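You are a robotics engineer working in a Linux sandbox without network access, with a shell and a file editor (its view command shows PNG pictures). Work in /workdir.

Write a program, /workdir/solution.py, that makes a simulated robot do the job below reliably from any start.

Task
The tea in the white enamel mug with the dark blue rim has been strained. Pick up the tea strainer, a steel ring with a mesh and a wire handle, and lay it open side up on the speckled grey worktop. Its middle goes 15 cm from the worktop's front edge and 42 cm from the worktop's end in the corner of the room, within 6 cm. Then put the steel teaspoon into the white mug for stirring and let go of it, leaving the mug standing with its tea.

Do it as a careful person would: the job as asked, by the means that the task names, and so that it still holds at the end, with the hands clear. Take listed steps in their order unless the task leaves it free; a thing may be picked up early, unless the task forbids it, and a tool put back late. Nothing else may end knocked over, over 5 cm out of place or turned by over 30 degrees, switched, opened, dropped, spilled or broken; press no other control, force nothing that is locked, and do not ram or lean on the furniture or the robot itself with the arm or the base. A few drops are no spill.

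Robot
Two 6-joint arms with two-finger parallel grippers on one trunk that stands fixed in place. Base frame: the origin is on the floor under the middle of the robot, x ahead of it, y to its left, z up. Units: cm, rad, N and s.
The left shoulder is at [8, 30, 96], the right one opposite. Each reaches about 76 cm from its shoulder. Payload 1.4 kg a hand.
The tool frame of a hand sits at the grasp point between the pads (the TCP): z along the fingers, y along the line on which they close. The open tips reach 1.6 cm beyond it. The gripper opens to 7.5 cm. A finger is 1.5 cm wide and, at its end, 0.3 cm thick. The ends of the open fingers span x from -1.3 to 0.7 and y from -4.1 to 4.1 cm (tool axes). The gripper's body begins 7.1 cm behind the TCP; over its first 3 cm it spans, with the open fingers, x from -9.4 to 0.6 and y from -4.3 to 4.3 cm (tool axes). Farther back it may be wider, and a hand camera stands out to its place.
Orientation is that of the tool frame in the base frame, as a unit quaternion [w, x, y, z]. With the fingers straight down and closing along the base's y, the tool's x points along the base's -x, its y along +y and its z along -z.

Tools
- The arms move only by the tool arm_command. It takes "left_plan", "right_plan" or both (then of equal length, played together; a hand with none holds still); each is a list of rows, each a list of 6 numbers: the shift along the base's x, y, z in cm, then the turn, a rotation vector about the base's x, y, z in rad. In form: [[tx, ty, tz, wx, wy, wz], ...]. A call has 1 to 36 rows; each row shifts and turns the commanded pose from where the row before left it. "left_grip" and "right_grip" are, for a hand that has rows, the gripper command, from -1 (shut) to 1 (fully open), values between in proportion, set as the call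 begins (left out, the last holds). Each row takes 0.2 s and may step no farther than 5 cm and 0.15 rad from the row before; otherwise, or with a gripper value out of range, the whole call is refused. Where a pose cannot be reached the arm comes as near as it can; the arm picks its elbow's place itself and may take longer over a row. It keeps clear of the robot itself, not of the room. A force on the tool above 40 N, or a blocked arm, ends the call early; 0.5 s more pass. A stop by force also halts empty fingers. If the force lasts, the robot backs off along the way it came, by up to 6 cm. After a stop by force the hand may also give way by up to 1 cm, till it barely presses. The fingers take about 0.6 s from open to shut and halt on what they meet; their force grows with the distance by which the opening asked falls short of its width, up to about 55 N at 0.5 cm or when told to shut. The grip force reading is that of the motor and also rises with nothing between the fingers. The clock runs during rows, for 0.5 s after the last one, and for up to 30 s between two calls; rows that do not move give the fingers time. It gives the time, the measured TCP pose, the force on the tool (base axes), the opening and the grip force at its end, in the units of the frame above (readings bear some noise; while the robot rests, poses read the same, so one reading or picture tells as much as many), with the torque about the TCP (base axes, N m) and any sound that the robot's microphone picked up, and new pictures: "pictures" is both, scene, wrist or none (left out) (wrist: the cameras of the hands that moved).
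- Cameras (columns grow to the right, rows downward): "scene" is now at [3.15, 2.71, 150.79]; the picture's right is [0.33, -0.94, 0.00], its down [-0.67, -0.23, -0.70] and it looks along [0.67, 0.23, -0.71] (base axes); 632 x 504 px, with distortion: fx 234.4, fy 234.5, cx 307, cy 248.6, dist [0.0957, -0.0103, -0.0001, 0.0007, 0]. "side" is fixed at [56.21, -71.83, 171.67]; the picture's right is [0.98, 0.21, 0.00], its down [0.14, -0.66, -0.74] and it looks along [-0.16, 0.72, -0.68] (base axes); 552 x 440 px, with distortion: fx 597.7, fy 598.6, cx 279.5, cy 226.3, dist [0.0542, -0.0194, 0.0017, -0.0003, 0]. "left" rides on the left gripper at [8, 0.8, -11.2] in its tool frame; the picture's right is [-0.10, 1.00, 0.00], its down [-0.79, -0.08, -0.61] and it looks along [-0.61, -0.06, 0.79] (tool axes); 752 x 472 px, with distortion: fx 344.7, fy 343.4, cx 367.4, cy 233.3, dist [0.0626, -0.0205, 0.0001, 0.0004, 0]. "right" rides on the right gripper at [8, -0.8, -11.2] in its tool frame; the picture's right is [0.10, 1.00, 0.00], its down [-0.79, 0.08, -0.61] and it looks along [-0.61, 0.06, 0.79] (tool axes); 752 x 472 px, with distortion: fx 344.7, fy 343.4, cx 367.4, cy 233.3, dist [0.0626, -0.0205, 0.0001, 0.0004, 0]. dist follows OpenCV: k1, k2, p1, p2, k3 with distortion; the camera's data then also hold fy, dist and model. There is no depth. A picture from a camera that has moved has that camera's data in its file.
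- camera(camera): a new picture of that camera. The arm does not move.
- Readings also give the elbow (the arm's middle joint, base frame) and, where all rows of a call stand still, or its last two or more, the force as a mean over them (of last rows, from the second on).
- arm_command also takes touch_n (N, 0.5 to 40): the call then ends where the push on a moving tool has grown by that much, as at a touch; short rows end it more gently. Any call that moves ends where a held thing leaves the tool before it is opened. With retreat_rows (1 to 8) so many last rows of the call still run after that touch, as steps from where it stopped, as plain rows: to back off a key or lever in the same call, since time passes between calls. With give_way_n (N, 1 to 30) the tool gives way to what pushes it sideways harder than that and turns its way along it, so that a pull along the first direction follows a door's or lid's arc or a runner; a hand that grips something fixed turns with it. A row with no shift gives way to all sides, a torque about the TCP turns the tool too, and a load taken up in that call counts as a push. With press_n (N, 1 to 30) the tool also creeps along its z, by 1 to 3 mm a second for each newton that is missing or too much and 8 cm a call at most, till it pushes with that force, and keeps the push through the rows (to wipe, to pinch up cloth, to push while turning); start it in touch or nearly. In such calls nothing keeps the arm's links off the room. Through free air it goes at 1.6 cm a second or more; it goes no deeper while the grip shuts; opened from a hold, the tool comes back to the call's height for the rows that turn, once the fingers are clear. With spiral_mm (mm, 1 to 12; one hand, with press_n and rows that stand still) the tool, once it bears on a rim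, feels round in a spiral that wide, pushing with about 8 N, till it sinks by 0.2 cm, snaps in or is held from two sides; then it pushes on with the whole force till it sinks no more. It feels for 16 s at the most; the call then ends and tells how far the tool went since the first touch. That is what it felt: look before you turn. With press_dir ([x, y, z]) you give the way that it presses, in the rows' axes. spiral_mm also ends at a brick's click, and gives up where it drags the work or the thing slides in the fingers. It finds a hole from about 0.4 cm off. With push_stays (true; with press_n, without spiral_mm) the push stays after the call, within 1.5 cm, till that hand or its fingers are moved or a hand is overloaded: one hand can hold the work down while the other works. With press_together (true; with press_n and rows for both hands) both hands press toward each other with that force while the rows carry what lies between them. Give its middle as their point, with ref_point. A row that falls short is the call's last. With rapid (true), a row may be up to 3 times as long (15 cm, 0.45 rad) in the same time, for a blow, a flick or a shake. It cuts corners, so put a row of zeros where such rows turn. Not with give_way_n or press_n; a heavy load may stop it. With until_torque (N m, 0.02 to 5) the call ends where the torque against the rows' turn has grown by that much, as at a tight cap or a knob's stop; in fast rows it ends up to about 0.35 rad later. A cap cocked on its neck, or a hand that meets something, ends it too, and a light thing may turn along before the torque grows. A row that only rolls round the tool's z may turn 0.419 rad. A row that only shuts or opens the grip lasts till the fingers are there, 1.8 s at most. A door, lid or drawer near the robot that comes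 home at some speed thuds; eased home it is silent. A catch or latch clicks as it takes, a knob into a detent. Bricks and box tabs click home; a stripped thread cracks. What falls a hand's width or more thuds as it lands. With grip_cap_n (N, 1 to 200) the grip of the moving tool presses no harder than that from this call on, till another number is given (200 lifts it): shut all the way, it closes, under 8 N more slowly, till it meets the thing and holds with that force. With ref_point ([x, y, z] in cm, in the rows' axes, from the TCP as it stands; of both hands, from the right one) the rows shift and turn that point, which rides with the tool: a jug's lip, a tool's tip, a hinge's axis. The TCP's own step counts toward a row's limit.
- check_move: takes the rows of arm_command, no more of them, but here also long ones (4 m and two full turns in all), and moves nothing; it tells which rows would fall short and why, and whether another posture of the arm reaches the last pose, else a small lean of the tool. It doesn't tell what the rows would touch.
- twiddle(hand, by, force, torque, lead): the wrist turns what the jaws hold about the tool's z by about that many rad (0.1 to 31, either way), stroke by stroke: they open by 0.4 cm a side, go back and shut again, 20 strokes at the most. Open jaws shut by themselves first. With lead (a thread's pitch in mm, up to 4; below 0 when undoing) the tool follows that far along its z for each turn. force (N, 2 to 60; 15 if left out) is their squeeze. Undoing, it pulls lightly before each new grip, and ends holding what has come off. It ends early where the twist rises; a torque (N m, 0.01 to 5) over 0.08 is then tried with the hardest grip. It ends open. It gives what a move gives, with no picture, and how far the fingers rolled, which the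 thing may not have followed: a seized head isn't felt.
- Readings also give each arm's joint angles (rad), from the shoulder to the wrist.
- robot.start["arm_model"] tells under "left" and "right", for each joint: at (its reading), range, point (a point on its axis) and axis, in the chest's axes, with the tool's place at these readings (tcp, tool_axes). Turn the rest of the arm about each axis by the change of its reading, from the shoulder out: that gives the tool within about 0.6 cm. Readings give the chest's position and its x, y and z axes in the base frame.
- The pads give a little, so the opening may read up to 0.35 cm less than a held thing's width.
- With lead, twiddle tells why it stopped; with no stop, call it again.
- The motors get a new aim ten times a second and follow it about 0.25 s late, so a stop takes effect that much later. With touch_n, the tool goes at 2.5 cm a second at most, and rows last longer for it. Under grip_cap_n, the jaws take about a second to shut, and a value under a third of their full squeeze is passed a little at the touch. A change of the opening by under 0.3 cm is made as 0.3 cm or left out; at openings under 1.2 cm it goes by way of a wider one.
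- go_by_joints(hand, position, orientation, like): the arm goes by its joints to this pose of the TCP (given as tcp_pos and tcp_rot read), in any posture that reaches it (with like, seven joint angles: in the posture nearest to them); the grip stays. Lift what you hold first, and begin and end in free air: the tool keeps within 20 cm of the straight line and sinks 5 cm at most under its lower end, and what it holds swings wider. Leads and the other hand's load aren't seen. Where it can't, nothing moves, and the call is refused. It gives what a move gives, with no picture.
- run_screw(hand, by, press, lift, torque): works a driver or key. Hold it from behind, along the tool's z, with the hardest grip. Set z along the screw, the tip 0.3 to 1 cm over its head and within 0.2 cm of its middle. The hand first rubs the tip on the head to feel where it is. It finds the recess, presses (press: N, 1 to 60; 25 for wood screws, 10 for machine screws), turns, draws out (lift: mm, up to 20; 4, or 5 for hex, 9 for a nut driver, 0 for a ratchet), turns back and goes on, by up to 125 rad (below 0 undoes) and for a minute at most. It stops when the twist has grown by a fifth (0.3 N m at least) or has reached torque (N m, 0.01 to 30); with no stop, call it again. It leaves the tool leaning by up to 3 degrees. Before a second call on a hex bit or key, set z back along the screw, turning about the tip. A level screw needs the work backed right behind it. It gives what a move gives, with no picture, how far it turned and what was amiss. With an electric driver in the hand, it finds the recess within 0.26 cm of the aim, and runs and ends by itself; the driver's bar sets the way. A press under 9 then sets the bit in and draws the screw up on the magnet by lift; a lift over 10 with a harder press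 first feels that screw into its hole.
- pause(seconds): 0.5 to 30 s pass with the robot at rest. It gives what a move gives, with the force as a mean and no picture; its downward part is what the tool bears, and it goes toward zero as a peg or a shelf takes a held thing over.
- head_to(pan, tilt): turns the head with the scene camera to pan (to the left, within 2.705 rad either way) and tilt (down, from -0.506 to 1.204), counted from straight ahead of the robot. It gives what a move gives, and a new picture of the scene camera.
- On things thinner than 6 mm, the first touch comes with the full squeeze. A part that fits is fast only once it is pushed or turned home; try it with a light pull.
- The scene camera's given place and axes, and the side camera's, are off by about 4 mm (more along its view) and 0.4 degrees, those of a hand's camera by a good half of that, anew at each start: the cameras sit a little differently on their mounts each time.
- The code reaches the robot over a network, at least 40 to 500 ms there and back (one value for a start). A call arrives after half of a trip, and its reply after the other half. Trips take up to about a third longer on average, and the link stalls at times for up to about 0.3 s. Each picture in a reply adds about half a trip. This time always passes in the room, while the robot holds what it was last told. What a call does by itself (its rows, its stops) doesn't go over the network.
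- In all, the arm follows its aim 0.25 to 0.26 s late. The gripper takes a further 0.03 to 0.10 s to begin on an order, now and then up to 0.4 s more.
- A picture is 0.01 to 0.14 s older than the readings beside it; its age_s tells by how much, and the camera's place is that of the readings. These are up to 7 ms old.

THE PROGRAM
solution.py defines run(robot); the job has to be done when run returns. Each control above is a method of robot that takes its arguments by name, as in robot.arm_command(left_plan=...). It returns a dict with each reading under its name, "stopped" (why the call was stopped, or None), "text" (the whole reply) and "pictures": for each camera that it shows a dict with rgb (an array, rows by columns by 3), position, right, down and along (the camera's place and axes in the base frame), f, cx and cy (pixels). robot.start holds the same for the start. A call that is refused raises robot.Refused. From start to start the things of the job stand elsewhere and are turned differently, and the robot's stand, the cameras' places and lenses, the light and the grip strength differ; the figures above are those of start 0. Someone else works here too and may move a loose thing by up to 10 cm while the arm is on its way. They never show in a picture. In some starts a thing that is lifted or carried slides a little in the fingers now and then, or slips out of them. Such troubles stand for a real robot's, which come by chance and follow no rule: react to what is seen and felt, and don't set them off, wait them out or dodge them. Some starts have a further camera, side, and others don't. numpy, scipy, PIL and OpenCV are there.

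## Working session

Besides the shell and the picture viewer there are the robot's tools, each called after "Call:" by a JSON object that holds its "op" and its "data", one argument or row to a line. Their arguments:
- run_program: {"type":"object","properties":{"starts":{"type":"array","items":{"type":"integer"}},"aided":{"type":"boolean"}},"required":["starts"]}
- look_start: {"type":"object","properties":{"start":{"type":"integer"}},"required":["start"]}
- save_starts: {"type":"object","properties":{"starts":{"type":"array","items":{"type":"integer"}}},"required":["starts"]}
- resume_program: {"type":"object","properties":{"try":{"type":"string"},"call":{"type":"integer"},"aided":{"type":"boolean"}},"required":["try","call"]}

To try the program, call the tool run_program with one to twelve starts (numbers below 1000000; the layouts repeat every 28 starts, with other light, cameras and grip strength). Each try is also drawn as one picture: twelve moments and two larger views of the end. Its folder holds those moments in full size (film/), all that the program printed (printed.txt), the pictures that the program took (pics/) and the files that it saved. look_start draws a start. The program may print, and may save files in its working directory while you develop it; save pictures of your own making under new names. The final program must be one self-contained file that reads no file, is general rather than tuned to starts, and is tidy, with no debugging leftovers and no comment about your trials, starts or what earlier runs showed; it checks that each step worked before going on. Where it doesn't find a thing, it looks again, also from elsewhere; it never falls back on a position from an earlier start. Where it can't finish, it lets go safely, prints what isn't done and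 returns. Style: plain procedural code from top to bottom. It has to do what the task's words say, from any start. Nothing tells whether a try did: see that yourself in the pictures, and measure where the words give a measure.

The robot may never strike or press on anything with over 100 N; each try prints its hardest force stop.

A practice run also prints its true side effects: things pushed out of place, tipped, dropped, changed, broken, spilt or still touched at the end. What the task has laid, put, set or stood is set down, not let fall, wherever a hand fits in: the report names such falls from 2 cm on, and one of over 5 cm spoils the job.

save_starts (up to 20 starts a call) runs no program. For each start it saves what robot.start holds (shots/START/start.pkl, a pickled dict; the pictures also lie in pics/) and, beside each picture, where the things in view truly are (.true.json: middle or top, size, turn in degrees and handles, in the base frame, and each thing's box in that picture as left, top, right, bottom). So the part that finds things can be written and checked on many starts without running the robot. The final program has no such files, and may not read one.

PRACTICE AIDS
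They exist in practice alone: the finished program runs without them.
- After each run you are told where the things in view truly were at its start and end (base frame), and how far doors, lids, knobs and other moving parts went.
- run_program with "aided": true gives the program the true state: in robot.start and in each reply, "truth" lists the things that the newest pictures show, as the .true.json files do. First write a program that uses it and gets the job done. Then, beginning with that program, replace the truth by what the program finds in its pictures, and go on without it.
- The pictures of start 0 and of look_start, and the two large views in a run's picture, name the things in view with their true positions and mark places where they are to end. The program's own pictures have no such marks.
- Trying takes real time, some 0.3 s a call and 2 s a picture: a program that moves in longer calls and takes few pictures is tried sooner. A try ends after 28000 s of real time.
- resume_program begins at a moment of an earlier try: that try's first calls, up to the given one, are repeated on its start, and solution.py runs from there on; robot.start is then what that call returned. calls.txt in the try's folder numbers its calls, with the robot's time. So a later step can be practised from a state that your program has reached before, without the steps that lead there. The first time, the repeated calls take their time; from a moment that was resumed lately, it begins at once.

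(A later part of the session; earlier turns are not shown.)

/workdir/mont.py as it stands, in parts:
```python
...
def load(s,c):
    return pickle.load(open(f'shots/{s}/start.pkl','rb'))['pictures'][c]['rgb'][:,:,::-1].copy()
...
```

View /workdir/v/a.png

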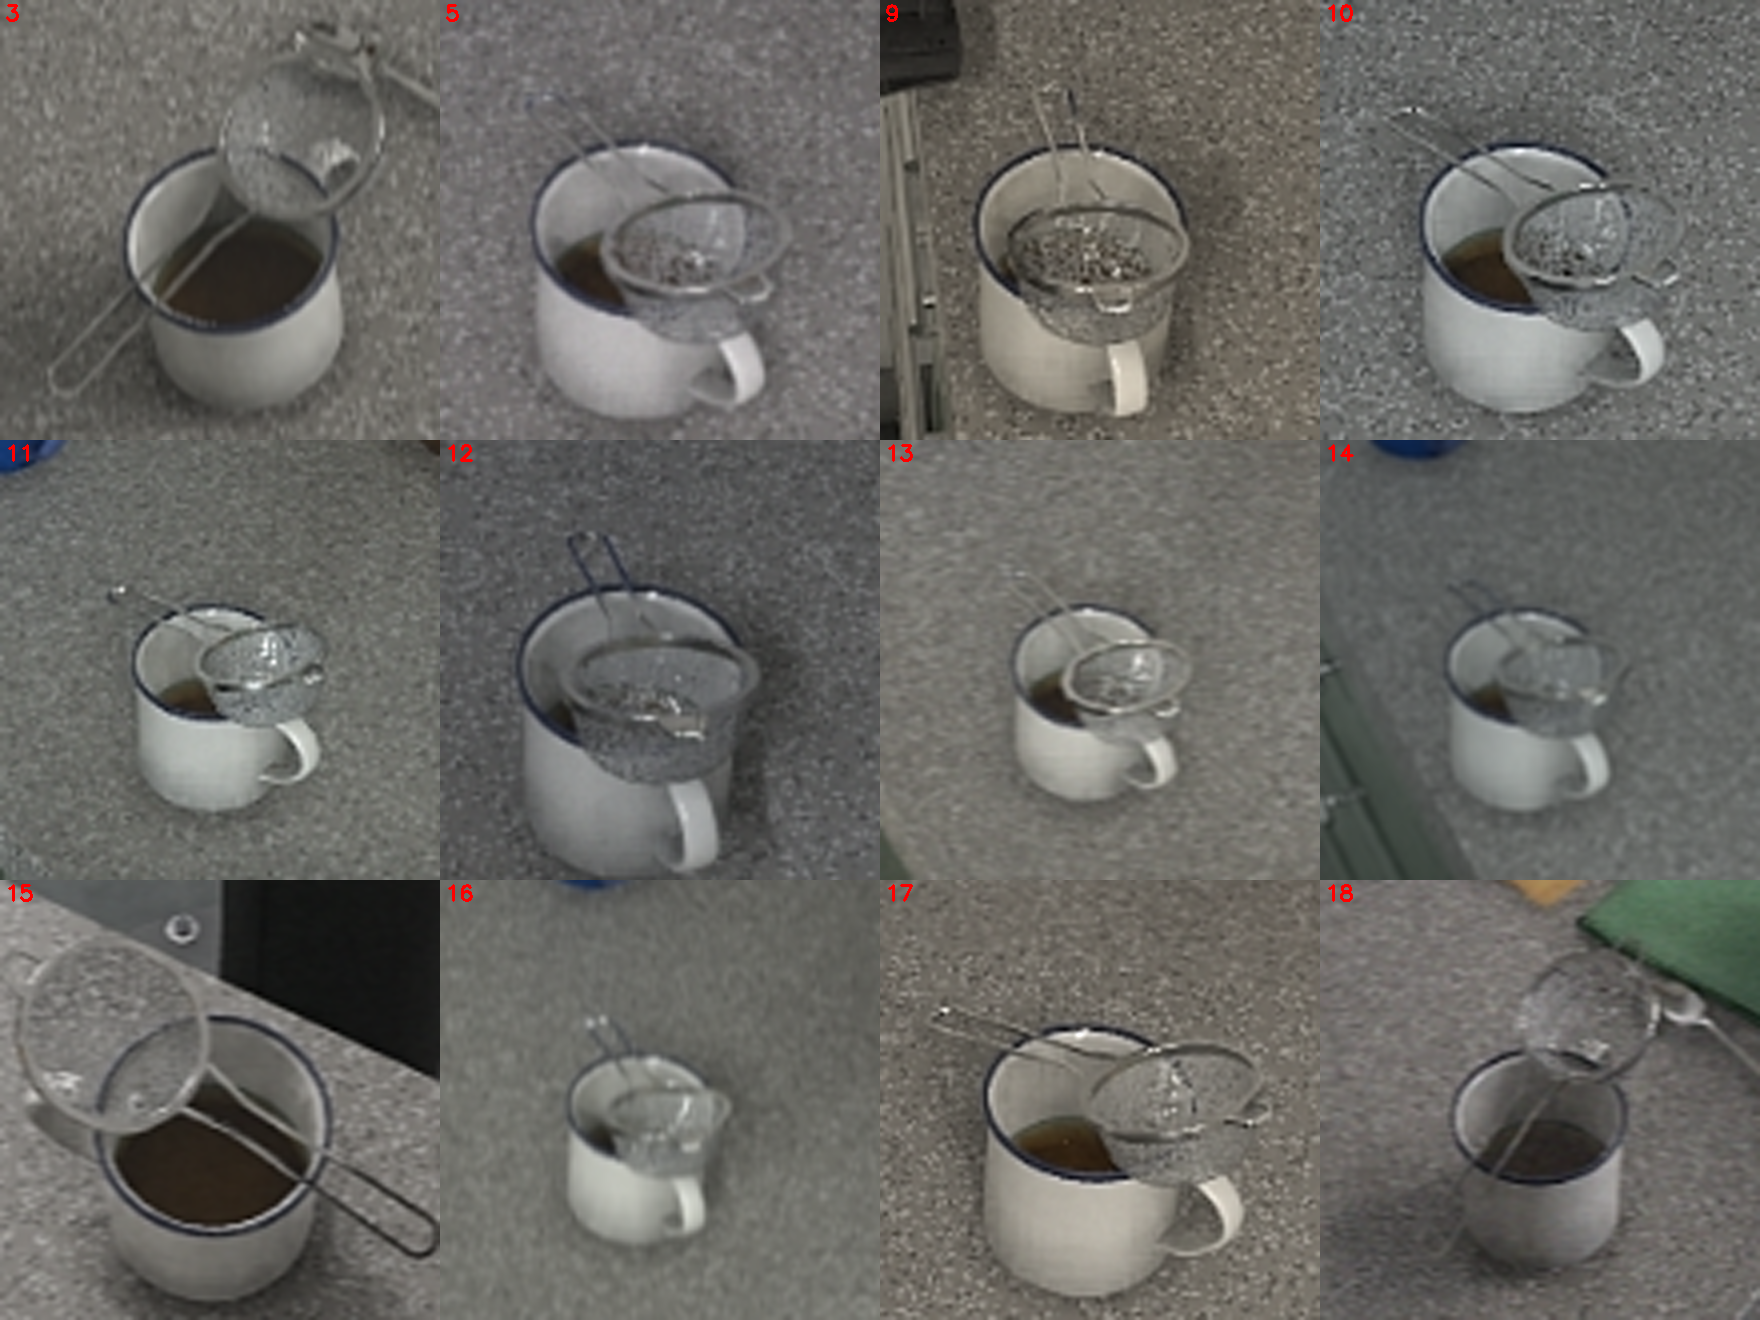

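```bash
cd /workdir && mkdir -p dev && cat > dev/kin.py <<'E'
import numpy as np, pickle, json, glob
from scipy.spatial.transform import Rotation as Rot
def fk(m,q,chest=np.array([0,0,96.])):
    R=np.eye(3);p=np.zeros(3)
    for a,pt,at,qi in zip(m['axis'],m['point'],m['at'],q):
        Ri=Rot.from_rotvec(np.array(a)*(qi-at)).as_matrix()
        p=p+R@(np.array(pt)-Ri@pt);R=R@Ri
    return p+R@m['tcp']+chest, R@np.array(m['tool_axes']).T
def start(s): return pickle.load(open(f'/workdir/shots/{s}/start.pkl','rb'))
def truth(s):
    T={}
    for f in glob.glob(f'/workdir/shots/{s}/pics/*.true.json'):
        for t in json.load(open(f))['things']: T[t['name']]=t
    return T
def arm_geometry(m,chest):
    pts=np.array(m['point'],float); ax=np.array(m['axis'],float); at=np.array(m['at'])
    side=ax[1]/np.linalg.norm(ax[1]); out=np.cross(side,[0,0,1.])
    Rt=np.array(m['tool_axes']).T
    wrist=pts[6]+ax[6]*((pts[5]-pts[6])@ax[6])
    flat=lambda p: complex((p-pts[0])@out,p[2])
    sh,el,w4,w5=flat(pts[1]),flat(pts[3]),flat(pts[4]),flat(wrist)
    g=dict(base=np.array([pts[0][0],pts[0][1],0])+chest,sh=sh,l1=abs(el-sh),l2=abs(w4-el),l3=abs(w5-w4),wrist=Rt.T@(wrist-m['tcp']),
       rng=np.array(m['range'])[[0,1,3,4,5,6]],sign=np.array([np.sign(ax[0][2]),-1,-1,-1,np.sign(ax[5]@np.cross(Rt[:,2],side)),np.sign(ax[6]@Rt[:,2])]),zero=np.zeros(6))
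    g['zero']=at[[0,1,3,4,5,6]]-ik(g,np.array(m['tcp'])+chest,Rt)[0]
    return g
def ik(g,p,R):
    w=p+R@g['wrist']-g['base']
    yaw=np.arctan2(w[...,1],w[...,0])
    out=np.stack([np.cos(yaw),np.sin(yaw),0*yaw],-1); side=np.stack([-np.sin(yaw),np.cos(yaw),0*yaw],-1)
    z=R[...,2]
    pitch=np.arctan2(z[...,2],(z*out).sum(-1))
    swing=np.arcsin(np.clip((z*side).sum(-1),-1,1))
    hinge=-np.sin(pitch)[...,None]*out+np.cos(pitch)[...,None]*np.array([0,0,1.])
    roll=np.arctan2((R[...,1]*hinge).sum(-1),-(R[...,0]*hinge).sum(-1))
    d=np.hypot(w[...,0],w[...,1])+1j*w[...,2]-g['l3']*np.exp(1j*pitch)-g['sh']
    D=np.abs(d)
    bend=np.arccos(np.clip((D**2-g['l1']**2-g['l2']**2)/(2*g['l1']*g['l2']),-1,1))
    up=np.angle(d)+np.arctan2(g['l2']*np.sin(bend),g['l1']+g['l2']*np.cos(bend))
    q=np.stack([yaw,up,-bend,pitch-(up-bend),swing,roll],-1)*g['sign']+g['zero']
    return q, g['l1']+g['l2']-D
if __name__=='__main__':
    d=start(0)
    for h in ['left','right']:
        m=d['arm_model'][h]; g=arm_geometry(m,np.array([0,0,96.])); print(g)
        rs=np.random.default_rng(0)
        for i in range(4):
            q=np.array(m['at'])+rs.uniform(-.6,.6,7);q[2]=0
            p,R=fk(m,q); print(np.round(ik(g,p,R)[0]-q[[0,1,3,4,5,6]],4))
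E
python3 dev/kin.py
```

```text
{'base': array([ 6., 30., 96.]), 'sh': (1.9999963900097741+0j), 'l1': 26.40265642598336, 'l2': 25.22078808664736, 'l3': 7.397052582839218, 'wrist': array([-4.40379474e+00, -1.41642266e-03, -1.66355990e+01]), 'rng': array([[-2.58309,  3.01942],
       [-1.53589,  2.05949],
       [ 0.03491,  3.05433],
       [-1.53589,  1.53589],
       [ 0.03491,  3.10669],
       [-2.05949,  2.05949]]), 'sign': array([-1., -1., -1., -1.,  1., -1.]), 'zero': array([-7.88756086e-05,  1.57075147e+00,  2.40237515e-01, -2.40125740e-01,
        1.57083330e+00,  1.06998171e-05])}
[ 0.0001  0.     -0.0001  0.0001  0.0001  0.0001]
[ 0.      0.     -0.      0.0001  0.      0.    ]
[ 0.      0.     -0.      0.      0.0001  0.    ]
[ 0.     -0.      0.      0.0001 -0.      0.    ]
{'base': array([  6., -30.,  96.]), 'sh': (1.9961212353740032+0j), 'l1': 26.39719063138724, 'l2': 25.232260809075964, 'l3': 7.395492561032818, 'wrist': array([-4.40477346e+00,  1.35652585e-03, -1.66331714e+01]), 'rng': array([[-2.58309,  3.01942],
       [-1.53589,  2.05949],
       [ 0.03491,  3.05433],
       [-1.53589,  1.53589],
       [ 0.03491,  3.10669],
       [-2.05949,  2.05949]]), 'sign': array([ 1., -1., -1., -1., -1.,  1.]), 'zero': array([-1.66273166e-04,  1.57092090e+00,  2.39994940e-01, -2.40073405e-01,
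        1.57068764e+00, -1.83272166e-04])}
[ 0.0002 -0.0001  0.0002  0.      0.0002  0.0002]
[-0.0001  0.      0.0001 -0.0001 -0.     -0.0001]
[ 0.0001 -0.      0.     -0.      0.0002  0.0001]
[-0.0001  0.0001  0.0001 -0.0001 -0.0001 -0.0002]
```

```bash
cd /workdir && cat > dev/base0.py <<'E'
import numpy as np, pickle, cv2, time
from scipy.spatial.transform import Rotation as Rot
LOG=[]
def quat(q): return Rot.from_quat([q[1],q[2],q[3],q[0]]).as_matrix()
def pose(r,h): return np.array(r[h+'_tcp_pos'],float),quat(r[h+'_tcp_rot'])
def tool(yaw,tilt,roll=0):
    return Rot.from_euler('ZYX',np.radians([yaw,-tilt,roll])).as_matrix()@np.diag([-1.,1,-1])
CMD={}
def rec(tag,r):
    LOG.append((tag,dict(r),{h:(CMD[h][0].copy(),CMD[h][1].copy()) for h in CMD}))
    return r
def go(robot,h,p,R,step=3.,turn=.12,tag='',hold=0,**kw):
    p=np.array(p,float);p0,R0=CMD[h]
    w=Rot.from_matrix(R@R0.T).as_rotvec()
    n=int(max(1,np.ceil(np.linalg.norm(p-p0)/step),np.ceil(np.linalg.norm(w)/turn)))
    rows=[list(map(float,np.r_[p-p0,w]/n))]*n+[[0.]*6]*hold
    if 'grip' in kw: kw[h+'_grip']=kw.pop('grip')
    r=robot.arm_command(**{h+'_plan':rows},**kw)
    CMD[h]=(p,R)
    pm,Rm=pose(r,h)
    print(len(LOG),tag,h,'t',r['time'],'cmd',p.round(2),'err',(pm-p).round(2),np.degrees(Rot.from_matrix(Rm@R.T).as_rotvec()).round(1),'F',r[h+'_force'],'open',r[h+'_opening'],r[h+'_grip_force'],r['stopped'])
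    return rec(tag,r)
def init(robot):
    for h in ['left','right']: CMD[h]=pose(robot.start,h)
    rec('start',robot.start)
def save():
    pickle.dump(LOG,open('log.pkl','wb'))
E
cat dev/base0.py > solution.py; cat >> solution.py <<'E'
def run(robot):
    init(robot)
    print([a for a in dir(robot) if not a.startswith('_')])
    T={t['name']:t for t in robot.start['truth']}
    m=np.array(T['tea strainer']['centre']); s=np.array(T['teaspoon']['centre'])
    r=rec('head',robot.head_to(pan=0.,tilt=0.9)); print(r['text'],r.keys())
    go(robot,'left',[32,28,114],tool(-20,0),pictures='wrist')
    go(robot,'left',[m[0]-8,m[1]+12,114],tool(-50,-5),pictures='wrist')
    go(robot,'left',[m[0],m[1]+9,110],tool(-90,15),pictures='both')
    go(robot,'left',[m[0],m[1]+9,103],tool(-90,20),pictures='wrist')
    r=go(robot,'left',[m[0],m[1]+9,103],tool(-90,20),hold=3)
    print(r['text'])
    for i in range(4): go(robot,'left',[m[0]+.3*(i+1),m[1]+9,103],tool(-90,20))
    for i in range(4): go(robot,'left',[m[0]+.9-.3*i,m[1]+9,103],tool(-90,20))
    go(robot,'right',[30,-30,112],tool(30,0),pictures='wrist')
    go(robot,'right',[33,-14,112],tool(60,55),pictures='wrist')
    go(robot,'left',[32,28,114],tool(-20,0))
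    go(robot,'right',[s[0]-10,s[1]-3,106],tool(15,15),pictures='wrist')
    go(robot,'right',[s[0]-5,s[1],100],tool(-7,30),pictures='both')
    r=robot.check_move(right_plan=[[20,0,0,0,0,0]]); print(r)
    r=robot.camera(camera='right'); print(r.keys(), r['text'])
    save()
E
```

```text
(no output)
```

Call:
{"op": "run_program", "data": {
  "starts": [0],
  "aided": true
}}

```text
start 0: the program ran to its end; ended at 27 s after 21 calls; force stops 0; side effects: folded cloth is still touched; picture: runs/003_start0/film.png
truly, at the start (base frame, cm): tea strainer middle [44.7, 0.1, 100.7], turned -90.0 degrees; store unit worktop top [63.4, -8.0, 91.0], turned -90.0 degrees; teaspoon middle [58.8, -13.9, 91.7], turned -7.0 degrees; enamel mug middle [45.0, -1.7, 95.0], turned -80.0 degrees; mug middle [51.1, 29.0, 95.7], turned -90.0 degrees; marker pen middle [45.0, -50.0, 91.9], turned -20.0 degrees; folded cleaning cloth middle [48.0, -30.0, 91.3], its own corners [[39.9, -21.8, 91.1], [39.8, -22.5, 91.3], [40.3, -22.4, 91.4], [40.6, -22.1, 91.6]], 26% lying open; batch card middle [46.0, -65.0, 91.0], its own corners [[41.8, -58.9, 91.0], [42.7, -71.6, 91.0], [50.2, -71.1, 91.0], [49.3, -58.4, 91.0]], 100% lying open; kettle switch middle [60.3, 38.3, 94.8], turned to 0.0 degrees (shut 0.0, open 14.0); top store unit drawer middle [57.2, 35.7, 77.9], slid to 0.0 (shut 0.0, open 47.5); kettle middle [70.0, 40.7, 102.4], turned -90.0 degrees; labelled sachet middle [63.0, -40.0, 91.4]; kettle lid middle [70.1, 43.5, 112.5], turned to -0.0 degrees (shut 0.0, open 82.0); right store unit cupboard drawer middle [57.2, -54.1, 77.9], slid to 0.0 (shut 0.0, open 47.5); kettle base middle [70.0, 43.8, 92.1], turned -90.0 degrees
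truly, at the end (base frame, cm): tea strainer middle [44.7, 0.1, 100.7], turned -90.0 degrees; store unit worktop top [63.4, -8.0, 91.0], turned -90.0 degrees; teaspoon middle [58.8, -13.9, 91.7], turned -7.0 degrees; enamel mug middle [45.0, -1.7, 95.0], turned -80.0 degrees; folded cleaning cloth middle [50.7, -28.6, 91.3], its own corners [[41.6, -21.5, 91.1], [41.6, -22.2, 91.3], [42.0, -22.0, 91.4], [42.4, -21.7, 91.6]], 26% lying open; labelled sachet middle [63.1, -27.0, 91.4]; labelled sachet middle [62.8, -40.0, 91.4]; marker pen middle [45.0, -50.0, 91.9], turned -20.0 degrees; left store unit cupboard drawer middle [57.2, -10.4, 77.9], slid to 0.0 (shut 0.0, open 47.5); mug middle [50.7, 31.9, 95.7], turned -117.0 degrees; funnel middle [78.0, -32.0, 97.2], turned -90.0 degrees; right store unit cupboard drawer middle [57.2, -54.1, 77.9], slid to 0.0 (shut 0.0, open 47.5); ink pad middle [70.0, -54.0, 91.8], turned -90.0 degrees; kettle switch middle [60.3, 38.3, 94.8], turned to 0.0 degrees (shut 0.0, open 14.0); water jug middle [76.0, -10.0, 101.5], turned -90.0 degrees; batch card middle [46.0, -65.0, 91.0], its own corners [[41.8, -58.9, 91.0], [42.7, -71.6, 91.0], [50.2, -71.1, 91.0], [49.3, -58.4, 91.0]], 100% lying open
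truly, parts that move: kettle switch turns from 0 (shut) to 14 (open) degrees: 0 at the start, 0 to 0 on the way, 0 at the end; top store unit drawer slides from 0 (shut) to 475 (open) mm: 0 at the start, 0 to 0 on the way, 0 at the end; kettle lid turns from 0 (shut) to 82 (open) degrees: -0 at the start, -0 to -0 on the way, -0 at the end; right store unit cupboard drawer slides from 0 (shut) to 475 (open) mm: 0 at the start, 0 to 0 on the way, 0 at the end; second store unit drawer slides from 0 (shut) to 475 (open) mm: 0 at the start, 0 to 0 on the way, 0 at the end; left store unit cupboard drawer slides from 0 (shut) to 475 (open) mm: 0 at the start, 0 to 0 on the way, 0 at the end
 {'name': 'enamel mug', 'centre': [45.0, -1.7, 95.0], 'size': [11.8, 8.6, 8.0], 'yaw': -80.0, 'tilt': 0, 'foot_top_z': [91.0, 99.0], 'handles': [[45.9, -7.2, 96.1]]}, {'name': 'folded cleaning cloth', 'centre': [50.7, -28.6, 91.3], 'corners': [[59.6, -35.7, 91.1], [57.5, -19.9, 91.1], [41.6, -21.5, 91.1], [44.0, -37.4, 91.1]], 'top_z': 92.4, 'own_corners': [[41.6, -21.5, 91.1], [41.6, -22.2, 91.3], [42.0, -22.0, 91.4], [42.4, -21.7, 91.6]], 'lies_open': 0.26}, {'name': 'labelled sachet', 'centre': [63.1, -27.0, 91.4], 'corners': [[68.7, -23.4, 91.2], [58.3, -22.4, 91.6], [57.5, -30.5, 91.7], [67.9, -31.6, 91.3]], 'top_z': 91.9}, {'name': 'labelled sachet', 'centre': [62.8, -40.0, 91.4], 'corners': [[68.7, -43.0, 91.4], [67.1, -35.0, 91.4], [56.9, -37.1, 91.4], [58.5, -45.1, 91.4]], 'top_z': 91.8}, {'name': 'marker pen', 'centre': [45.0, -50.0, 91.9], 'size': [13.5, 2.0, 1.8], 'yaw': -20.0, 'tilt': 0, 'foot_top_z': [91.0, 92.8]}, {'name': 'left store unit cupboard drawer', 'centre': [57.2, -10.4, 77.9], 'handles': [[32.6, -10.4, 79.6]], 'moves': 'slides', 'axis': [-1.0, 0.0, 0.0], 'now':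 0.0, 'shut_open': [0.0, 47.5]}, {'name': 'mug', 'centre': [50.7, 31.9, 95.7], 'size': [11.6, 7.8, 9.5], 'yaw': -117.0, 'tilt': 0, 'foot_top_z': [91.0, 100.5], 'handles': [[48.2, 27.1, 96.5]]}, {'name': 'funnel', 'centre': [78.0, -32.0, 97.2], 'size': [13.5, 11.5, 12.5], 'yaw': -90.0, 'tilt': 0, 'foot_top_z': [91.0, 103.5]}, {'name': 'right store unit cupboard drawer', 'centre': [57.2, -54.1, 77.9], 'handles': [[32.6, -54.1, 79.6]], 'moves': 'slides', 'axis': [-1.0, 0.0, 0.0], 'now': 0.0, 'shut_open': [0.0, 47.5]}, {'name': 'ink pad', 'centre': [70.0, -54.0, 91.8], 'size': [11.0, 14.4, 1.6], 'yaw': -90.0, 'tilt': 0, 'foot_top_z': [91.0, 92.6]}, {'name': 'kettle switch', 'centre': [60.3, 38.3, 94.8], 'handles': [[59.9, 38.0, 95.2]], 'moves': 'turns', 'axis': [0.5, -0.87, 0.0], 'pivot': [63.7, 40.2, 94.8], 'now': 0.0, 'shut_open': [0.0, 14.0]}, {'name': 'water jug', 'centre': [76.0, -10.0, 101.5], 'size': [17.5, 11.9, 21.0], 'yaw': -90.0, 'tilt': 0, 'foot_top_z': [91.0, 112.0], 'handles': [[76.0, -18.0, 104.4]]}, {'name': 'batch card', 'centre': [46.0, -65.0, 91.0], 'corners': [[50.2, -71.1, 91.0], [49.3, -58.4, 91.0], [41.8, -58.9, 91.0], [42.7, -71.6, 91.0]], 'top_z': 91.0, 'own_corners': [[41.8, -58.9, 91.0], [42.7, -71.6, 91.0], [50.2, -71.1, 91.0], [49.3, -58.4, 91.0]], 'lies_open': 1.0}], 'pictures': {}}
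dict_keys(['stopped', 'text', 'taken', 'truth', 'pictures']) taken
```

```bash
cd /workdir && ls runs/003_start0 runs/003_start0/pics runs/003_start0/film; cut -c1-400 runs/003_start0/printed.txt
```

```text
runs/003_start0:
calls.txt
film
film.png
log.pkl
pics
printed.txt
solution.py

runs/003_start0/film:
00_0s.png
01_1s.png
02_1s.png
03_6s.png
04_11s.png
05_11s.png
06_17s.png
07_17s.png
08_23s.png
09_27s.png
10_27s.png
11_27s.png

runs/003_start0/pics:
000_left.json
000_left.png
000_right.json
000_right.png
000_scene.json
000_scene.png
000_side.json
000_side.png
001_scene.json
001_scene.png
002_left.json
002_left.png
003_left.json
003_left.png
004_left.json
004_left.png
004_scene.json
004_scene.png
005_left.json
005_left.png
016_right.json
016_right.png
018_right.json
018_right.png
021_right.json
021_right.png
022_right.json
022_right.png
022_scene.json
022_scene.png
024_right.json
024_right.png
['Refused', 'start']
time: 1.4
left_tcp_pos: [30.57, 30.17, 103.31]
left_tcp_rot: [0.001, 0.001, 1.0, 0.003]
left_force: [-0.5, 0.6, -0.2]
left_torque: [0.01, 0.02, -0.01]
left_opening: 7.5
left_grip_force: 0.1
left_joint angles: [-0.002, 0.084, 0.0, 1.525, 1.531, 1.576, -0.003]
left_elbow: [10.21, 30.01, 122.31]
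right_tcp_pos: [23.69, -46.33, 103.47]
right_tcp_rot: [0.0, 0.003, 1.0, -0.005]
right_force: [-0.2, 0.5, 0.1]
right_torque: [0.02, 0.01, -0.01]
right_opening: 7.5
right_grip_force: 0.1
right_joint angles: [-0.632, 0.023, 0.0, 1.585, 1.527, 1.58, -0.627]
right_elbow: [8.12, -31.51, 122.39]
chest position: [0.02, -0.0, 96.0]
chest axes: [[1.0, 0.0, 0.0], [0.0, 1.0, 0.0], [0.0, 0.0, 1.0]]
head pan, tilt: [0.0, 0.901] dict_keys(['stopped', 'text', 'time', 'left_tcp_pos', 'left_tcp_rot', 'left_force', 'left_torque', 'left_opening', 'left_grip_force', 'left_joint angles', 'left_elbow', 'right_tcp_pos', 'right_tcp_rot', 'right_force', 'right_torque', 'right_opening', 'right_grip_force', 'right_joint angles', 'right_elbow', 'chest position', 'chest axes', 'head pan, tilt', 'truth', 'pic
2  left t 2.4 cmd [ 32.  28. 114.] err [ -1.46   2.18 -10.68] [ 0.3 -0.1 19.5] F [0.1, 0.6, -1.1] open 7.5 0.2 None
3  left t 3.3 cmd [ 36.7  12.1 114. ] err [ -5.82  16.31 -10.7 ] [-1.9 -4.8 45.9] F [-2.8, 0.7, -2.8] open 7.5 0.1 None
4  left t 5.5 cmd [ 44.7   9.1 110. ] err [ -5.76  16.16 -10.85] [-4.2 13.1 44.3] F [-5.2, -0.6, -3.6] open 7.5 0.1 None
5  left t 7.0 cmd [ 44.7   9.1 103. ] err [-5.48 15.93 -9.42] [-4.9 15.7 43.1] F [3.5, 1.0, 9.7] open 7.48 0.0 None
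6  left t 8.6 cmd [ 44.7   9.1 103. ] err [-5.49 16.   -9.41] [-4.9 15.7 43.1] F [3.5, 0.3, 9.6] open 7.48 0.0 None
time: 8.6
left_tcp_pos: [39.21, 25.1, 93.59]
left_tcp_rot: [0.094, 0.364, 0.907, -0.19]
left_force: [3.5, 0.3, 9.6]
left_mean force: [3.42, 0.21, 8.72]
left_torque: [0.23, -0.07, 0.0]
left_opening: 7.48
left_grip_force: 0.0
left_joint angles: [0.023, 0.33, 0.0, 1.62, 1.147, 1.145, -0.731]
left_elbow: [16.6, 29.79, 120.99]
right_tcp_pos: [23.69, -46.33, 103.47]
right_tcp_rot: [0.0, 0.003, 1.0, -0.005]
right_force: [0.2, 0.2, 0.7]
right_mean force: [-0.02, -0.17, 0.17]
right_torque: [-0.04, 0.01, -0.01]
right_opening: 7.5
right_grip_force: 0.0
right_joint angles: [-0.632, 0.023, 0.0, 1.585, 1.527, 1.58, -0.627]
right_elbow: [8.12, -31.51, 122.39]
left joints allow a turn about the tool's z of: [1.222, -2.967]
chest position: [0.01, -0.01, 96.0]
chest axes: [[1.0, 0.0, 0.0001], [0.0, 1.0, 0.0001], [-0.0001, -0.0001, 1.0]]
head pan, tilt: [0.0, 0.901]
7  left t 9.5 cmd [ 45.    9.1 103. ] err [-5.78 16.02 -9.42] [-4.9 15.9 43.1] F [-4.3, 0.1, 5.4] open 7.48 0.0 None
8  left t 10.4 cmd [ 45.3   9.1 103. ] err [-6.04 16.   -9.41] [-4.8 16.4 43.3] F [-6.1, -0.1, 4.8] open 7.46 0.0 None
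9  left t 11.3 cmd [ 45.6   9.1 103. ] err [-6.28 16.03 -9.39] [-4.5 16.9 43.3] F [-4.6, -0.5, 5.3] open 7.46 0.1 None
10  left t 12.2 cmd [ 45.9   9.1 103. ] err [-6.53 16.03 -9.37] [-4.3 17.5 43.4] F [-5.9, -0.3, 5.7] open 7.46 0.2 None
11  left t 13.1 cmd [ 45.6   9.1 103. ] err [-6.24 16.04 -9.35] [-4.3 17.5 43.4] F [2.1, -0.1, 8.1] open 7.46 0.0 None
12  left t 14.0 cmd [ 45.3   9.1 103. ] err [-5.96 16.03 -9.37] [-4.4 17.1 43.4] F [2.6, 0.3, 9.7] open 7.46 0.1 None
13  left t 14.9 cmd [ 45.    9.1 103. ] err [-5.7  15.98 -9.39] [-4.7 16.5 43.4] F [2.6, 0.1, 8.9] open 7.46 0.0 None
14  left t 15.8 cmd [ 44.7   9.1 103. ] err [-5.47 15.91 -9.39] [-5.  16.  43.1] F [-0.5, 0.0, 7.2] open 7.46 0.0 None
15  right t 16.8 cmd [ 30. -30. 112.] err [ -5.93 -15.77  -8.54] [ -0.5  -0.  -28.9] F [1.5, -2.5, 0.9] open 7.5 0.1 None
16  right t 19.6 cmd [ 33. -14. 112.] err [ -6.11 -15.76  -8.33] [ 11.2  20.7 -17.8] F [1.8, -4.2, 2.2] open 7.5 0.0 None
17  left t 22.6 cmd [ 32.  28. 114.] err [ -5.49  15.96 -11.16] [-3.2 -3.5 45.7] F [-0.3, -1.8, -2.1] open 7.5 0.0 None
18  right t 25.1 cmd [ 48.8 -16.9 106. ] err [ -6.12 -15.47  -8.33] [  6.5   1.4 -28.1] F [-8.3, 1.1, -3.0] open 7.5 0.0 None
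19  right t 26.6 cmd [ 53.8 -13.9 100. ] err [ -4.89 -15.99  -6.14] [ 13.5  -5.9 -25.2] F [3.7, -0.8, 7.7] open 7.5 0.2 None
{'stopped': None, 'text': "right hand would fall short: row 1 (row 1: the arm can't take that pose from this posture; short by 2.9 cm and 0.0 rad; no clear posture reaches the last pose from here; it does with the tool turned by [0.035, -0.262, 0.035] rad about the base axes)", 'right hand would fall short': "row 1 (row 1: the arm can't take that pose from this posture; short by 2.9 cm and 0.0 rad
dict_keys(['stopped', 'text', 'taken', 'truth', 'pictures']) taken
```

View /workdir/runs/003_start0/film.png

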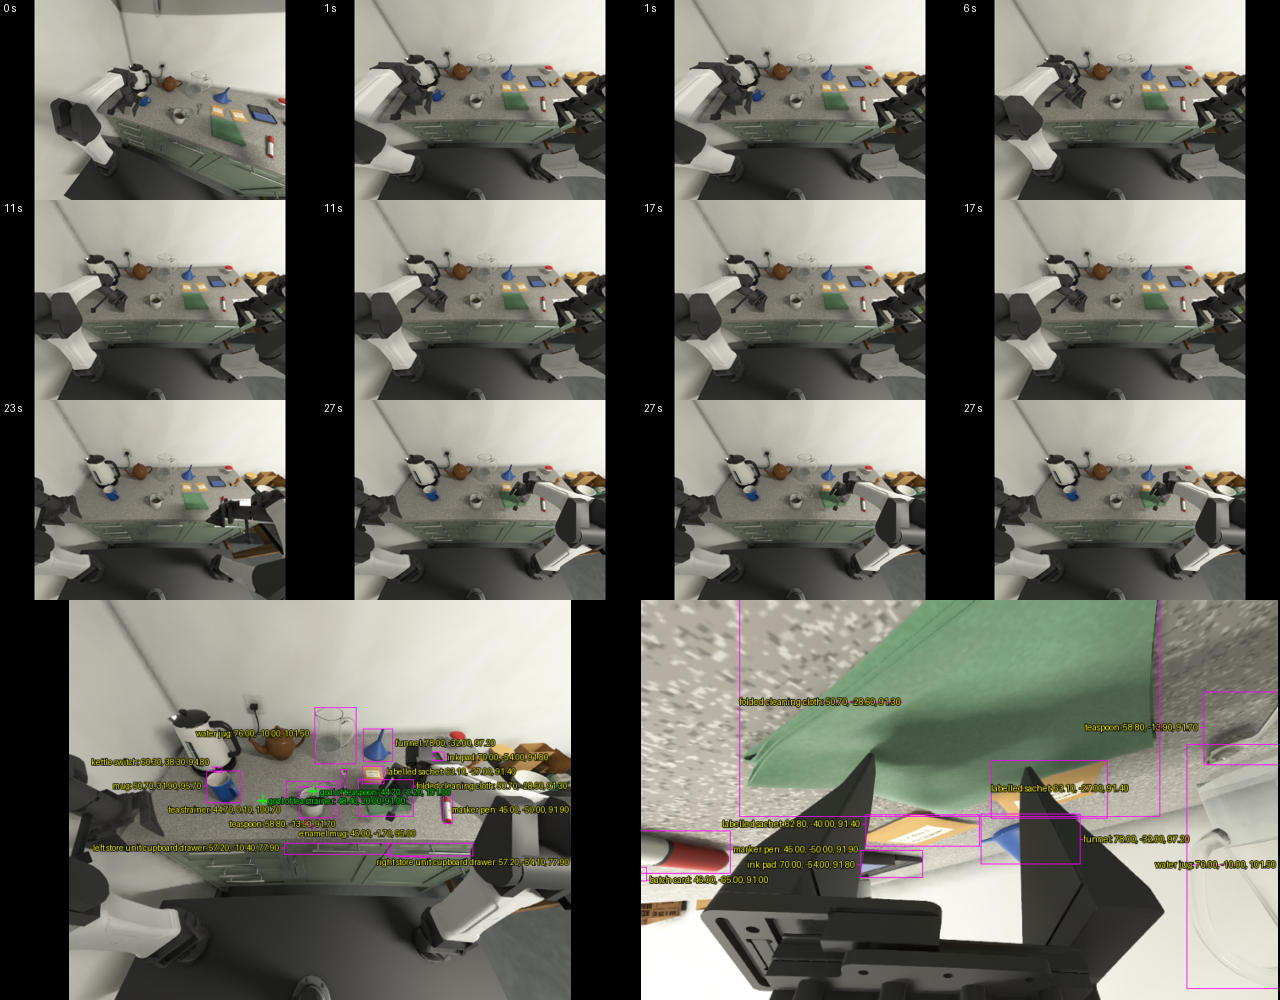

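```bash
cd /workdir && cat runs/003_start0/calls.txt | cut -c1-200 | head -8; python3 -c "
import pickle
L=pickle.load(open('runs/003_start0/log.pkl','rb'))
base=set(L[1][1])
for i,(t,r,c) in enumerate(L):
    print(i,{k:v for k,v in r.items() if k not in base and k!='arm_model'})
"
```

```text
1 1.4 s head_to
2 2.4 s arm_command
3 3.3 s arm_command
4 5.5 s arm_command
5 7.0 s arm_command
6 8.6 s arm_command
7 9.5 s arm_command
8 10.4 s arm_command
0 {}
1 {}
2 {'left hand out of reach, approached as far as the arm can': 'row 1 (row 1: joint 4 at its end (1 is at the shoulder); short by 2.6 cm and 0.087 rad)', "left joints allow a turn about the tool's z of": [2.094, -2.094]}
3 {'left hand out of reach, approached as far as the arm can': 'row 1 (row 1: joint 4 at its end (1 is at the shoulder); short by 0.9 cm and 0.035 rad)', "left joints allow a turn about the tool's z of": [2.094, -2.094]}
4 {"left joints allow a turn about the tool's z of": [1.222, -2.967]}
5 {"left joints allow a turn about the tool's z of": [1.222, -2.967]}
6 {'left_mean force': [3.42, 0.21, 8.72], 'right_mean force': [-0.02, -0.17, 0.17], "left joints allow a turn about the tool's z of": [1.222, -2.967]}
7 {"left joints allow a turn about the tool's z of": [1.222, -2.967]}
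8 {"left joints allow a turn about the tool's z of": [1.222, -2.967]}
9 {"left joints allow a turn about the tool's z of": [1.222, -2.967]}
10 {"left joints allow a turn about the tool's z of": [1.222, -2.967]}
11 {"left joints allow a turn about the tool's z of": [1.222, -2.967]}
12 {"left joints allow a turn about the tool's z of": [1.222, -2.967]}
13 {"left joints allow a turn about the tool's z of": [1.222, -2.967]}
14 {"left joints allow a turn about the tool's z of": [1.222, -2.967]}
15 {'right hand out of reach, approached as far as the arm can': 'row 1 (row 1: joint 4 at its end (1 is at the shoulder); short by 1.9 cm and 0.052 rad)', "right joints allow a turn about the tool's z of": [2.443, -1.047]}
16 {"right joints allow a turn about the tool's z of": [2.967, -0.873]}
17 {"left joints allow a turn about the tool's z of": [1.92, -2.269]}
18 {"right joints allow a turn about the tool's z of": [1.92, -2.269]}
19 {"right joints allow a turn about the tool's z of": [1.396, -2.793]}
```

```bash
cd /workdir && cat > dev/handview.py <<'E'
import sys; sys.path.insert(0,'dev')
from kin import *
import cv2
def proj(c,P):
    R=np.array([c['right'],c['down'],c['along']]);X=(np.atleast_2d(P)-c['position'])@R.T
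    K=np.array([[c['f'],0,c['cx']],[0,c['fy'],c['cy']],[0,0,1]])
    return cv2.projectPoints(X,np.zeros(3),np.zeros(3),K,np.array(c['dist']))[0][:,0]
def quat(q): return Rot.from_quat([q[1],q[2],q[3],q[0]]).as_matrix()
out=[]
for s in range(28):
    d=start(s);c=d['pictures']['side']
    for h in ['left','right']:
        p=np.array(d[h+'_tcp_pos']);R=quat(d[h+'_tcp_rot'])
        ctr=p+R@[-2,0,-11]; v=ctr-c['position'];dist=np.linalg.norm(v)
        u=proj(c,ctr)[0]
        if 60<u[0]<490 and 70<u[1]<370: out.append((s,h,(R.T@v/dist).round(2),round(c['f']/dist,1)));print(out[-1])
E
python3 dev/handview.py
```

```text
(0, 'left', array([0.2 , 0.85, 0.49]), np.float64(5.0))
(1, 'left', array([-0.29,  0.72,  0.62]), np.float64(4.2))
(1, 'right', array([-0.4 ,  0.4 ,  0.82]), np.float64(5.5))
(2, 'left', array([-0.34,  0.73,  0.59]), np.float64(4.3))
(2, 'right', array([-0.51,  0.24,  0.83]), np.float64(6.1))
(4, 'left', array([-0.22,  0.76,  0.61]), np.float64(4.2))
(4, 'right', array([-0.31,  0.46,  0.83]), np.float64(5.6))
(5, 'left', array([-0.11,  0.72,  0.69]), np.float64(5.4))
(6, 'left', array([-0.36,  0.78,  0.52]), np.float64(4.0))
(6, 'right', array([-0.49,  0.14,  0.86]), np.float64(6.7))
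(7, 'left', array([-0.2 ,  0.79,  0.58]), np.float64(3.9))
(7, 'right', array([-0.32,  0.36,  0.88]), np.float64(6.0))
(8, 'left', array([-0.16,  0.83,  0.53]), np.float64(3.7))
(9, 'left', array([0.01, 0.72, 0.69]), np.float64(5.4))
(10, 'left', array([-0.22,  0.67,  0.71]), np.float64(5.6))
(11, 'left', array([-0.28,  0.72,  0.64]), np.float64(4.2))
(11, 'right', array([-0.37,  0.39,  0.84]), np.float64(5.6))
(12, 'left', array([0.03, 0.82, 0.58]), np.float64(5.2))
(13, 'left', array([-0.23,  0.72,  0.65]), np.float64(4.2))
(14, 'left', array([-0.13,  0.77,  0.62]), np.float64(4.0))
(14, 'right', array([-0.2 ,  0.34,  0.92]), np.float64(5.9))
(15, 'left', array([0.54, 0.06, 0.84]), np.float64(7.6))
(16, 'right', array([-0.11,  0.42,  0.9 ]), np.float64(6.2))
(17, 'left', array([-0.3 ,  0.69,  0.66]), np.float64(5.7))
(18, 'left', array([-0.27, -0.26,  0.93]), np.float64(6.2))
(18, 'right', array([-0.19, -0.73,  0.66]), np.float64(4.4))
(19, 'left', array([-0.1 ,  0.7 ,  0.71]), np.float64(3.6))
(20, 'left', array([0.29, 0.72, 0.63]), np.float64(4.8))
(21, 'left', array([-0.01,  0.75,  0.66]), np.float64(5.4))
(22, 'right', array([-0.11, -0.68,  0.73]), np.float64(5.5))
(23, 'left', array([0.29, 0.78, 0.56]), np.float64(5.2))
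(24, 'left', array([-0.32,  0.7 ,  0.64]), np.float64(5.7))
(25, 'left', array([-0.2 ,  0.7 ,  0.69]), np.float64(4.2))
(26, 'left', array([-0.06,  0.7 ,  0.71]), np.float64(5.4))
(27, 'right', array([-0.16, -0.64,  0.75]), np.float64(5.6))
```

```bash
cd /workdir && cat > dev/base0.py <<'E'
import numpy as np, pickle, cv2, time
from scipy.spatial.transform import Rotation as Rot
LOG=[];CMD={};ARM={}
UP=np.array([0,0,1.])
def quat(q): return Rot.from_quat([q[1],q[2],q[3],q[0]]).as_matrix()
def pose(r,h): return np.array(r[h+'_tcp_pos'],float),quat(r[h+'_tcp_rot'])
def tool(yaw,tilt,roll=0):
    return Rot.from_euler('ZYX',np.radians([yaw,-tilt,roll])).as_matrix()@np.diag([-1.,1,-1])
def arm_geometry(m,chest):
    used=[0,1,3,4,5,6]
    pts=np.array(m['point'],float)[used]; ax=np.array(m['axis'],float)[used]
    out=np.cross(ax[1],UP); Rt=np.array(m['tool_axes']).T
    wrist=pts[5]+ax[5]*((pts[4]-pts[5])@ax[5])
    sh,el,w4,w5=[complex((p-pts[0])@out,p[2]) for p in (pts[1],pts[2],pts[3],wrist)]
    g=dict(base=pts[0]*[1,1,0]+chest,sh=sh,l1=abs(el-sh),l2=abs(w4-el),l3=abs(w5-w4),wrist=Rt.T@(wrist-m['tcp']))
    sign=np.sign([ax[0][2],-1,-1,-1,ax[4]@np.cross(Rt[:,2],ax[1]),ax[5]@Rt[:,2]])
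    now=ik(g,np.array(m['tcp'])+chest,Rt)[0]
    ends=now[:,None]+sign[:,None]*(np.array(m['range'])-np.array(m['at'])[:,None])[used]
    g['lo'],g['hi']=ends.min(1),ends.max(1)
    return g
def ik(g,p,R):
    w=p+R@g['wrist']-g['base']
    yaw=np.arctan2(w[...,1],w[...,0])
    out=np.stack([np.cos(yaw),np.sin(yaw),0*yaw],-1); side=np.cross(UP,out)
    z=R[...,2]
    pitch=np.arctan2(z[...,2],(z*out).sum(-1))
    swing=np.arcsin(np.clip((z*side).sum(-1),-1,1))
    hinge=-np.sin(pitch)[...,None]*out+np.cos(pitch)[...,None]*UP
    roll=np.arctan2((R[...,1]*hinge).sum(-1),-(R[...,0]*hinge).sum(-1))
    d=np.hypot(w[...,0],w[...,1])+1j*w[...,2]-g['l3']*np.exp(1j*pitch)-g['sh']
    D=np.abs(d)
    bend=np.arccos(np.clip((D**2-g['l1']**2-g['l2']**2)/(2*g['l1']*g['l2']),-1,1))
    up=np.angle(d)+np.arctan2(g['l2']*np.sin(bend),g['l1']+g['l2']*np.cos(bend))
    return np.stack([yaw,up,-bend,pitch-(up-bend),swing,roll],-1), g['l1']+g['l2']-D
def fk(g,q):
    yaw,up,bend,flex,swing,roll=np.moveaxis(np.asarray(q),-1,0)
    out=np.stack([np.cos(yaw),np.sin(yaw),0*yaw],-1); side=np.cross(UP,out)
    sp=lambda c: np.real(c)[...,None]*out+np.imag(c)[...,None]*UP
    a=np.asarray
    el=a(g['sh']+g['l1']*np.exp(1j*up)); w4=a(el+g['l2']*np.exp(1j*(up+bend))); link=a(np.exp(1j*(up+bend+flex)))
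    z=a(np.cos(swing))[...,None]*sp(link)+a(np.sin(swing))[...,None]*side
    hinge=sp(a(1j*link))
    x=-a(np.cos(roll))[...,None]*hinge-a(np.sin(roll))[...,None]*np.cross(z,hinge)
    R=np.stack([x,np.cross(z,x),z],-1)
    return g['base']+sp(a(w4+g['l3']*link))-R@g['wrist'],R
def slack(g,p,R):
    q,D=ik(g,p,R)
    return np.where(D>0,np.minimum(q-g['lo'],g['hi']-q).min(-1),-1+D/10)
def rec(tag,r):
    LOG.append((tag,dict(r),{h:(CMD[h][0].copy(),CMD[h][1].copy()) for h in CMD}))
    return r
def go(robot,h,p,R,step=3.,turn=.12,tag='',hold=0,joint=False,**kw):
    p=np.array(p,float);p0,R0=CMD[h];g=ARM[h]
    if slack(g,p,R)<0: print('UNREACHABLE',tag,p,ik(g,p,R)); return None
    w=Rot.from_matrix(R@R0.T).as_rotvec()
    n=int(max(1,np.ceil(np.linalg.norm(p-p0)/step),np.ceil(np.linalg.norm(w)/turn)))
    rows=[list(map(float,np.r_[p-p0,w]/n))]*n
    if joint:
        n=min(36-hold,int(n*1.3)+1)
        P,RR=fk(g,np.linspace(ik(g,p0,R0)[0],ik(g,p,R)[0],n+1))
        rows=np.c_[np.diff(P,axis=0),Rot.from_matrix(RR[1:]@RR[:-1].transpose(0,2,1)).as_rotvec()].tolist()
    rows=rows+[[0.]*6]*hold
    if 'grip' in kw: kw[h+'_grip']=kw.pop('grip')
    r=robot.arm_command(**{h+'_plan':rows},**kw)
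    CMD[h]=(p,R)
    pm,Rm=pose(r,h)
    short=[v for k,v in r.items() if 'out of reach' in k]
    print(len(LOG),tag,h,'t',r['time'],'cmd',p.round(2),'err',(pm-p).round(2),np.degrees(Rot.from_matrix(Rm@R.T).as_rotvec()).round(1),'F',r[h+'_force'],'open',r[h+'_opening'],r[h+'_grip_force'],r['stopped'],short or '')
    if short or r['stopped']: CMD[h]=(pm,Rm)
    return rec(tag,r)
def init(robot):
    for h in ['left','right']:
        CMD[h]=pose(robot.start,h); ARM[h]=arm_geometry(robot.start['arm_model'][h],np.array(robot.start['chest position']))
    rec('start',robot.start)
def save():
    pickle.dump(LOG,open('log.pkl','wb'))
E
cat > dev/t1.py <<'E'
import sys; sys.path.insert(0,'dev')
from base0 import *
from kin import start,truth
d=start(0)
for h in ['left','right']:
    ARM[h]=g=arm_geometry(d['arm_model'][h],np.array([0,0,96.]))
    print(np.degrees(g['lo']).round(),np.degrees(g['hi']).round())
    p=np.array([40,10,100.]);R=tool(20,30,15); p2,R2=fk(g,ik(g,p,R)[0]); print(np.abs(p2-p).max(),np.abs(R2-R).max())
g=ARM['right']
for z in [92,99,105,112,120]:
    print('z',z,end=': ')
    for tilt in [-30,-15,0,15,30,45,60,90]:
        rs=[r for r in range(10,80) if slack(g,np.array([6+r,-30,z]),tool(0,tilt))>0.02]
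        print(tilt,(min(rs),max(rs)) if rs else None,end='; ')
    print()
for yaw in [0,20,40,60,90,110]:
    print('z92 relyaw',yaw,end=': ')
    for tilt in [-35,-15,0,15,30,40]:
        rs=[r for r in range(10,80) if slack(g,np.array([6+r,-30,92.3]),tool(yaw,tilt))>0.02]
        print(tilt,(min(rs),max(rs)) if rs else None,end='; ')
    print()
for s in range(28):
    T=truth(s);t=T['teaspoon'];u=np.array([np.cos(np.radians(t['yaw'])),np.sin(np.radians(t['yaw'])),0]);p=np.array(t['centre'])-4*u;p[2]=92.3
    o=f'{s} grasp {p[:2].round()} yaw {t["yaw"]}'
    for h in ['right','left']:
        v=p-ARM[h]['base'];o+=f' | {h} r={np.hypot(*v[:2]):.0f}'
        for flip in [0,180]:
            ts=[tl for tl in range(-60,61,5) if slack(ARM[h],p,tool(t['yaw']+flip,tl))>0.02]
            if ts:o+=f' f{flip}:{min(ts)}..{max(ts)}'+('*' if len(ts)<(max(ts)-min(ts))//5+1 else '')
    print(o)
E
python3 dev/t1.py
```

```text
[-173.  -28. -161. -102.  -88. -118.] [148. 178.  12.  74.  88. 118.]
0.0 2.220446049250313e-16
[-148.  -28. -161. -102.  -88. -118.] [173. 178.  12.  74.  88. 118.]
1.4210854715202004e-14 1.1102230246251565e-16
z 92: -30 (10, 22); -15 (10, 33); 0 (10, 43); 15 (10, 51); 30 (10, 58); 45 (11, 64); 60 (18, 70); 90 (44, 77); 
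z 99: -30 None; -15 None; 0 (10, 36); 15 (10, 47); 30 (10, 54); 45 (10, 62); 60 (13, 68); 90 (32, 77); 
z 105: -30 None; -15 None; 0 None; 15 (13, 40); 30 (10, 50); 45 (10, 58); 60 (13, 65); 90 (22, 75); 
z 112: -30 None; -15 None; 0 None; 15 None; 30 (16, 43); 45 (10, 52); 60 (13, 61); 90 (17, 73); 
z 120: -30 None; -15 None; 0 None; 15 None; 30 None; 45 (18, 42); 60 (13, 53); 90 (17, 69); 
z92 relyaw 0: -35 (10, 18); -15 (10, 33); 0 (10, 43); 15 (10, 51); 30 (10, 58); 40 (10, 62); 
z92 relyaw 20: -35 (10, 19); -15 (10, 34); 0 (10, 43); 15 (10, 51); 30 (10, 57); 40 (10, 61); 
z92 relyaw 40: -35 (10, 23); -15 (10, 36); 0 (10, 44); 15 (10, 50); 30 (10, 55); 40 (10, 59); 
z92 relyaw 60: -35 (10, 30); -15 (10, 40); 0 (10, 45); 15 (10, 49); 30 (10, 53); 40 (10, 55); 
z92 relyaw 90: -35 (10, 45); -15 (10, 47); 0 (10, 47); 15 (10, 47); 30 (11, 46); 40 (19, 45); 
z92 relyaw 110: -35 (10, 55); -15 (10, 52); 0 (10, 49); 15 (10, 45); 30 None; 40 None; 
0 grasp [ 55. -13.] yaw -7.0 | right r=52 f0:20..60 | left r=65 f0:55..60
1 grasp [53. -5.] yaw 14.0 | right r=53 f0:20..60 | left r=59 f0:45..60
2 grasp [61. -4.] yaw -107.0 | right r=60 f180:50..60 | left r=64
3 grasp [ 45. -12.] yaw 18.0 | right r=43 f0:0..60 | left r=57 f0:55..60 f180:-60..-40
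4 grasp [ 53. -11.] yaw 51.0 | right r=50 f0:15..60 | left r=62
5 grasp [ 60. -12.] yaw -163.0 | right r=57 f180:30..60 | left r=68
6 grasp [ 40. -10.] yaw -38.0 | right r=40 f0:-20..60 f180:-60..20 | left r=53 f0:20..60
7 grasp [56. -8.] yaw 159.0 | right r=54 f180:30..60 | left r=63 f180:45..60
8 grasp [57. -9.] yaw -118.0 | right r=56 f180:30..60 | left r=65
9 grasp [60. -4.] yaw -15.0 | right r=60 f0:45..60 | left r=63 f0:45..60
10 grasp [53. -5.] yaw -159.0 | right r=53 f180:20..60 | left r=58 f0:-50..-35 f180:50..60
11 grasp [ 66. -10.] yaw -127.0 | right r=63 f180:50..60 | left r=72
12 grasp [ 61. -14.] yaw 48.0 | right r=58 f0:35..60 | left r=71
13 grasp [ 54. -19.] yaw -177.0 | right r=49 f180:10..60 | left r=69
14 grasp [ 62. -19.] yaw 142.0 | right r=57 f180:40..60 | left r=74
15 grasp [ 40. -13.] yaw 77.0 | right r=38 f0:-15..60 f180:-55..-25 | left r=55 f180:35..60
16 grasp [ 37. -19.] yaw 35.0 | right r=33 f0:-15..60 | left r=58
17 grasp [ 67. -11.] yaw -172.0 | right r=64 f180:45..60 | left r=73
18 grasp [ 44. -13.] yaw -10.0 | right r=41 f0:-5..60 | left r=57 f0:35..60
19 grasp [ 60. -10.] yaw 55.0 | right r=58 f0:35..60 | left r=67
20 grasp [ 59. -14.] yaw 41.0 | right r=55 f0:30..60 | left r=69
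21 grasp [ 56. -18.] yaw 97.0 | right r=52 | left r=69
22 grasp [ 55. -16.] yaw 92.0 | right r=51 f0:35..60 f180:-60..-15 | left r=67
23 grasp [ 54. -13.] yaw 6.0 | right r=50 f0:15..60 | left r=64
24 grasp [ 65. -14.] yaw 180.0 | right r=61 f180:40..60 | left r=74
25 grasp [59. -8.] yaw -178.0 | right r=57 f180:30..60 | left r=65 f180:55..60
26 grasp [ 67. -11.] yaw 137.0 | right r=64 | left r=73
27 grasp [55. -8.] yaw -4.0 | right r=53 f0:25..60 | left r=62 f0:45..60
```

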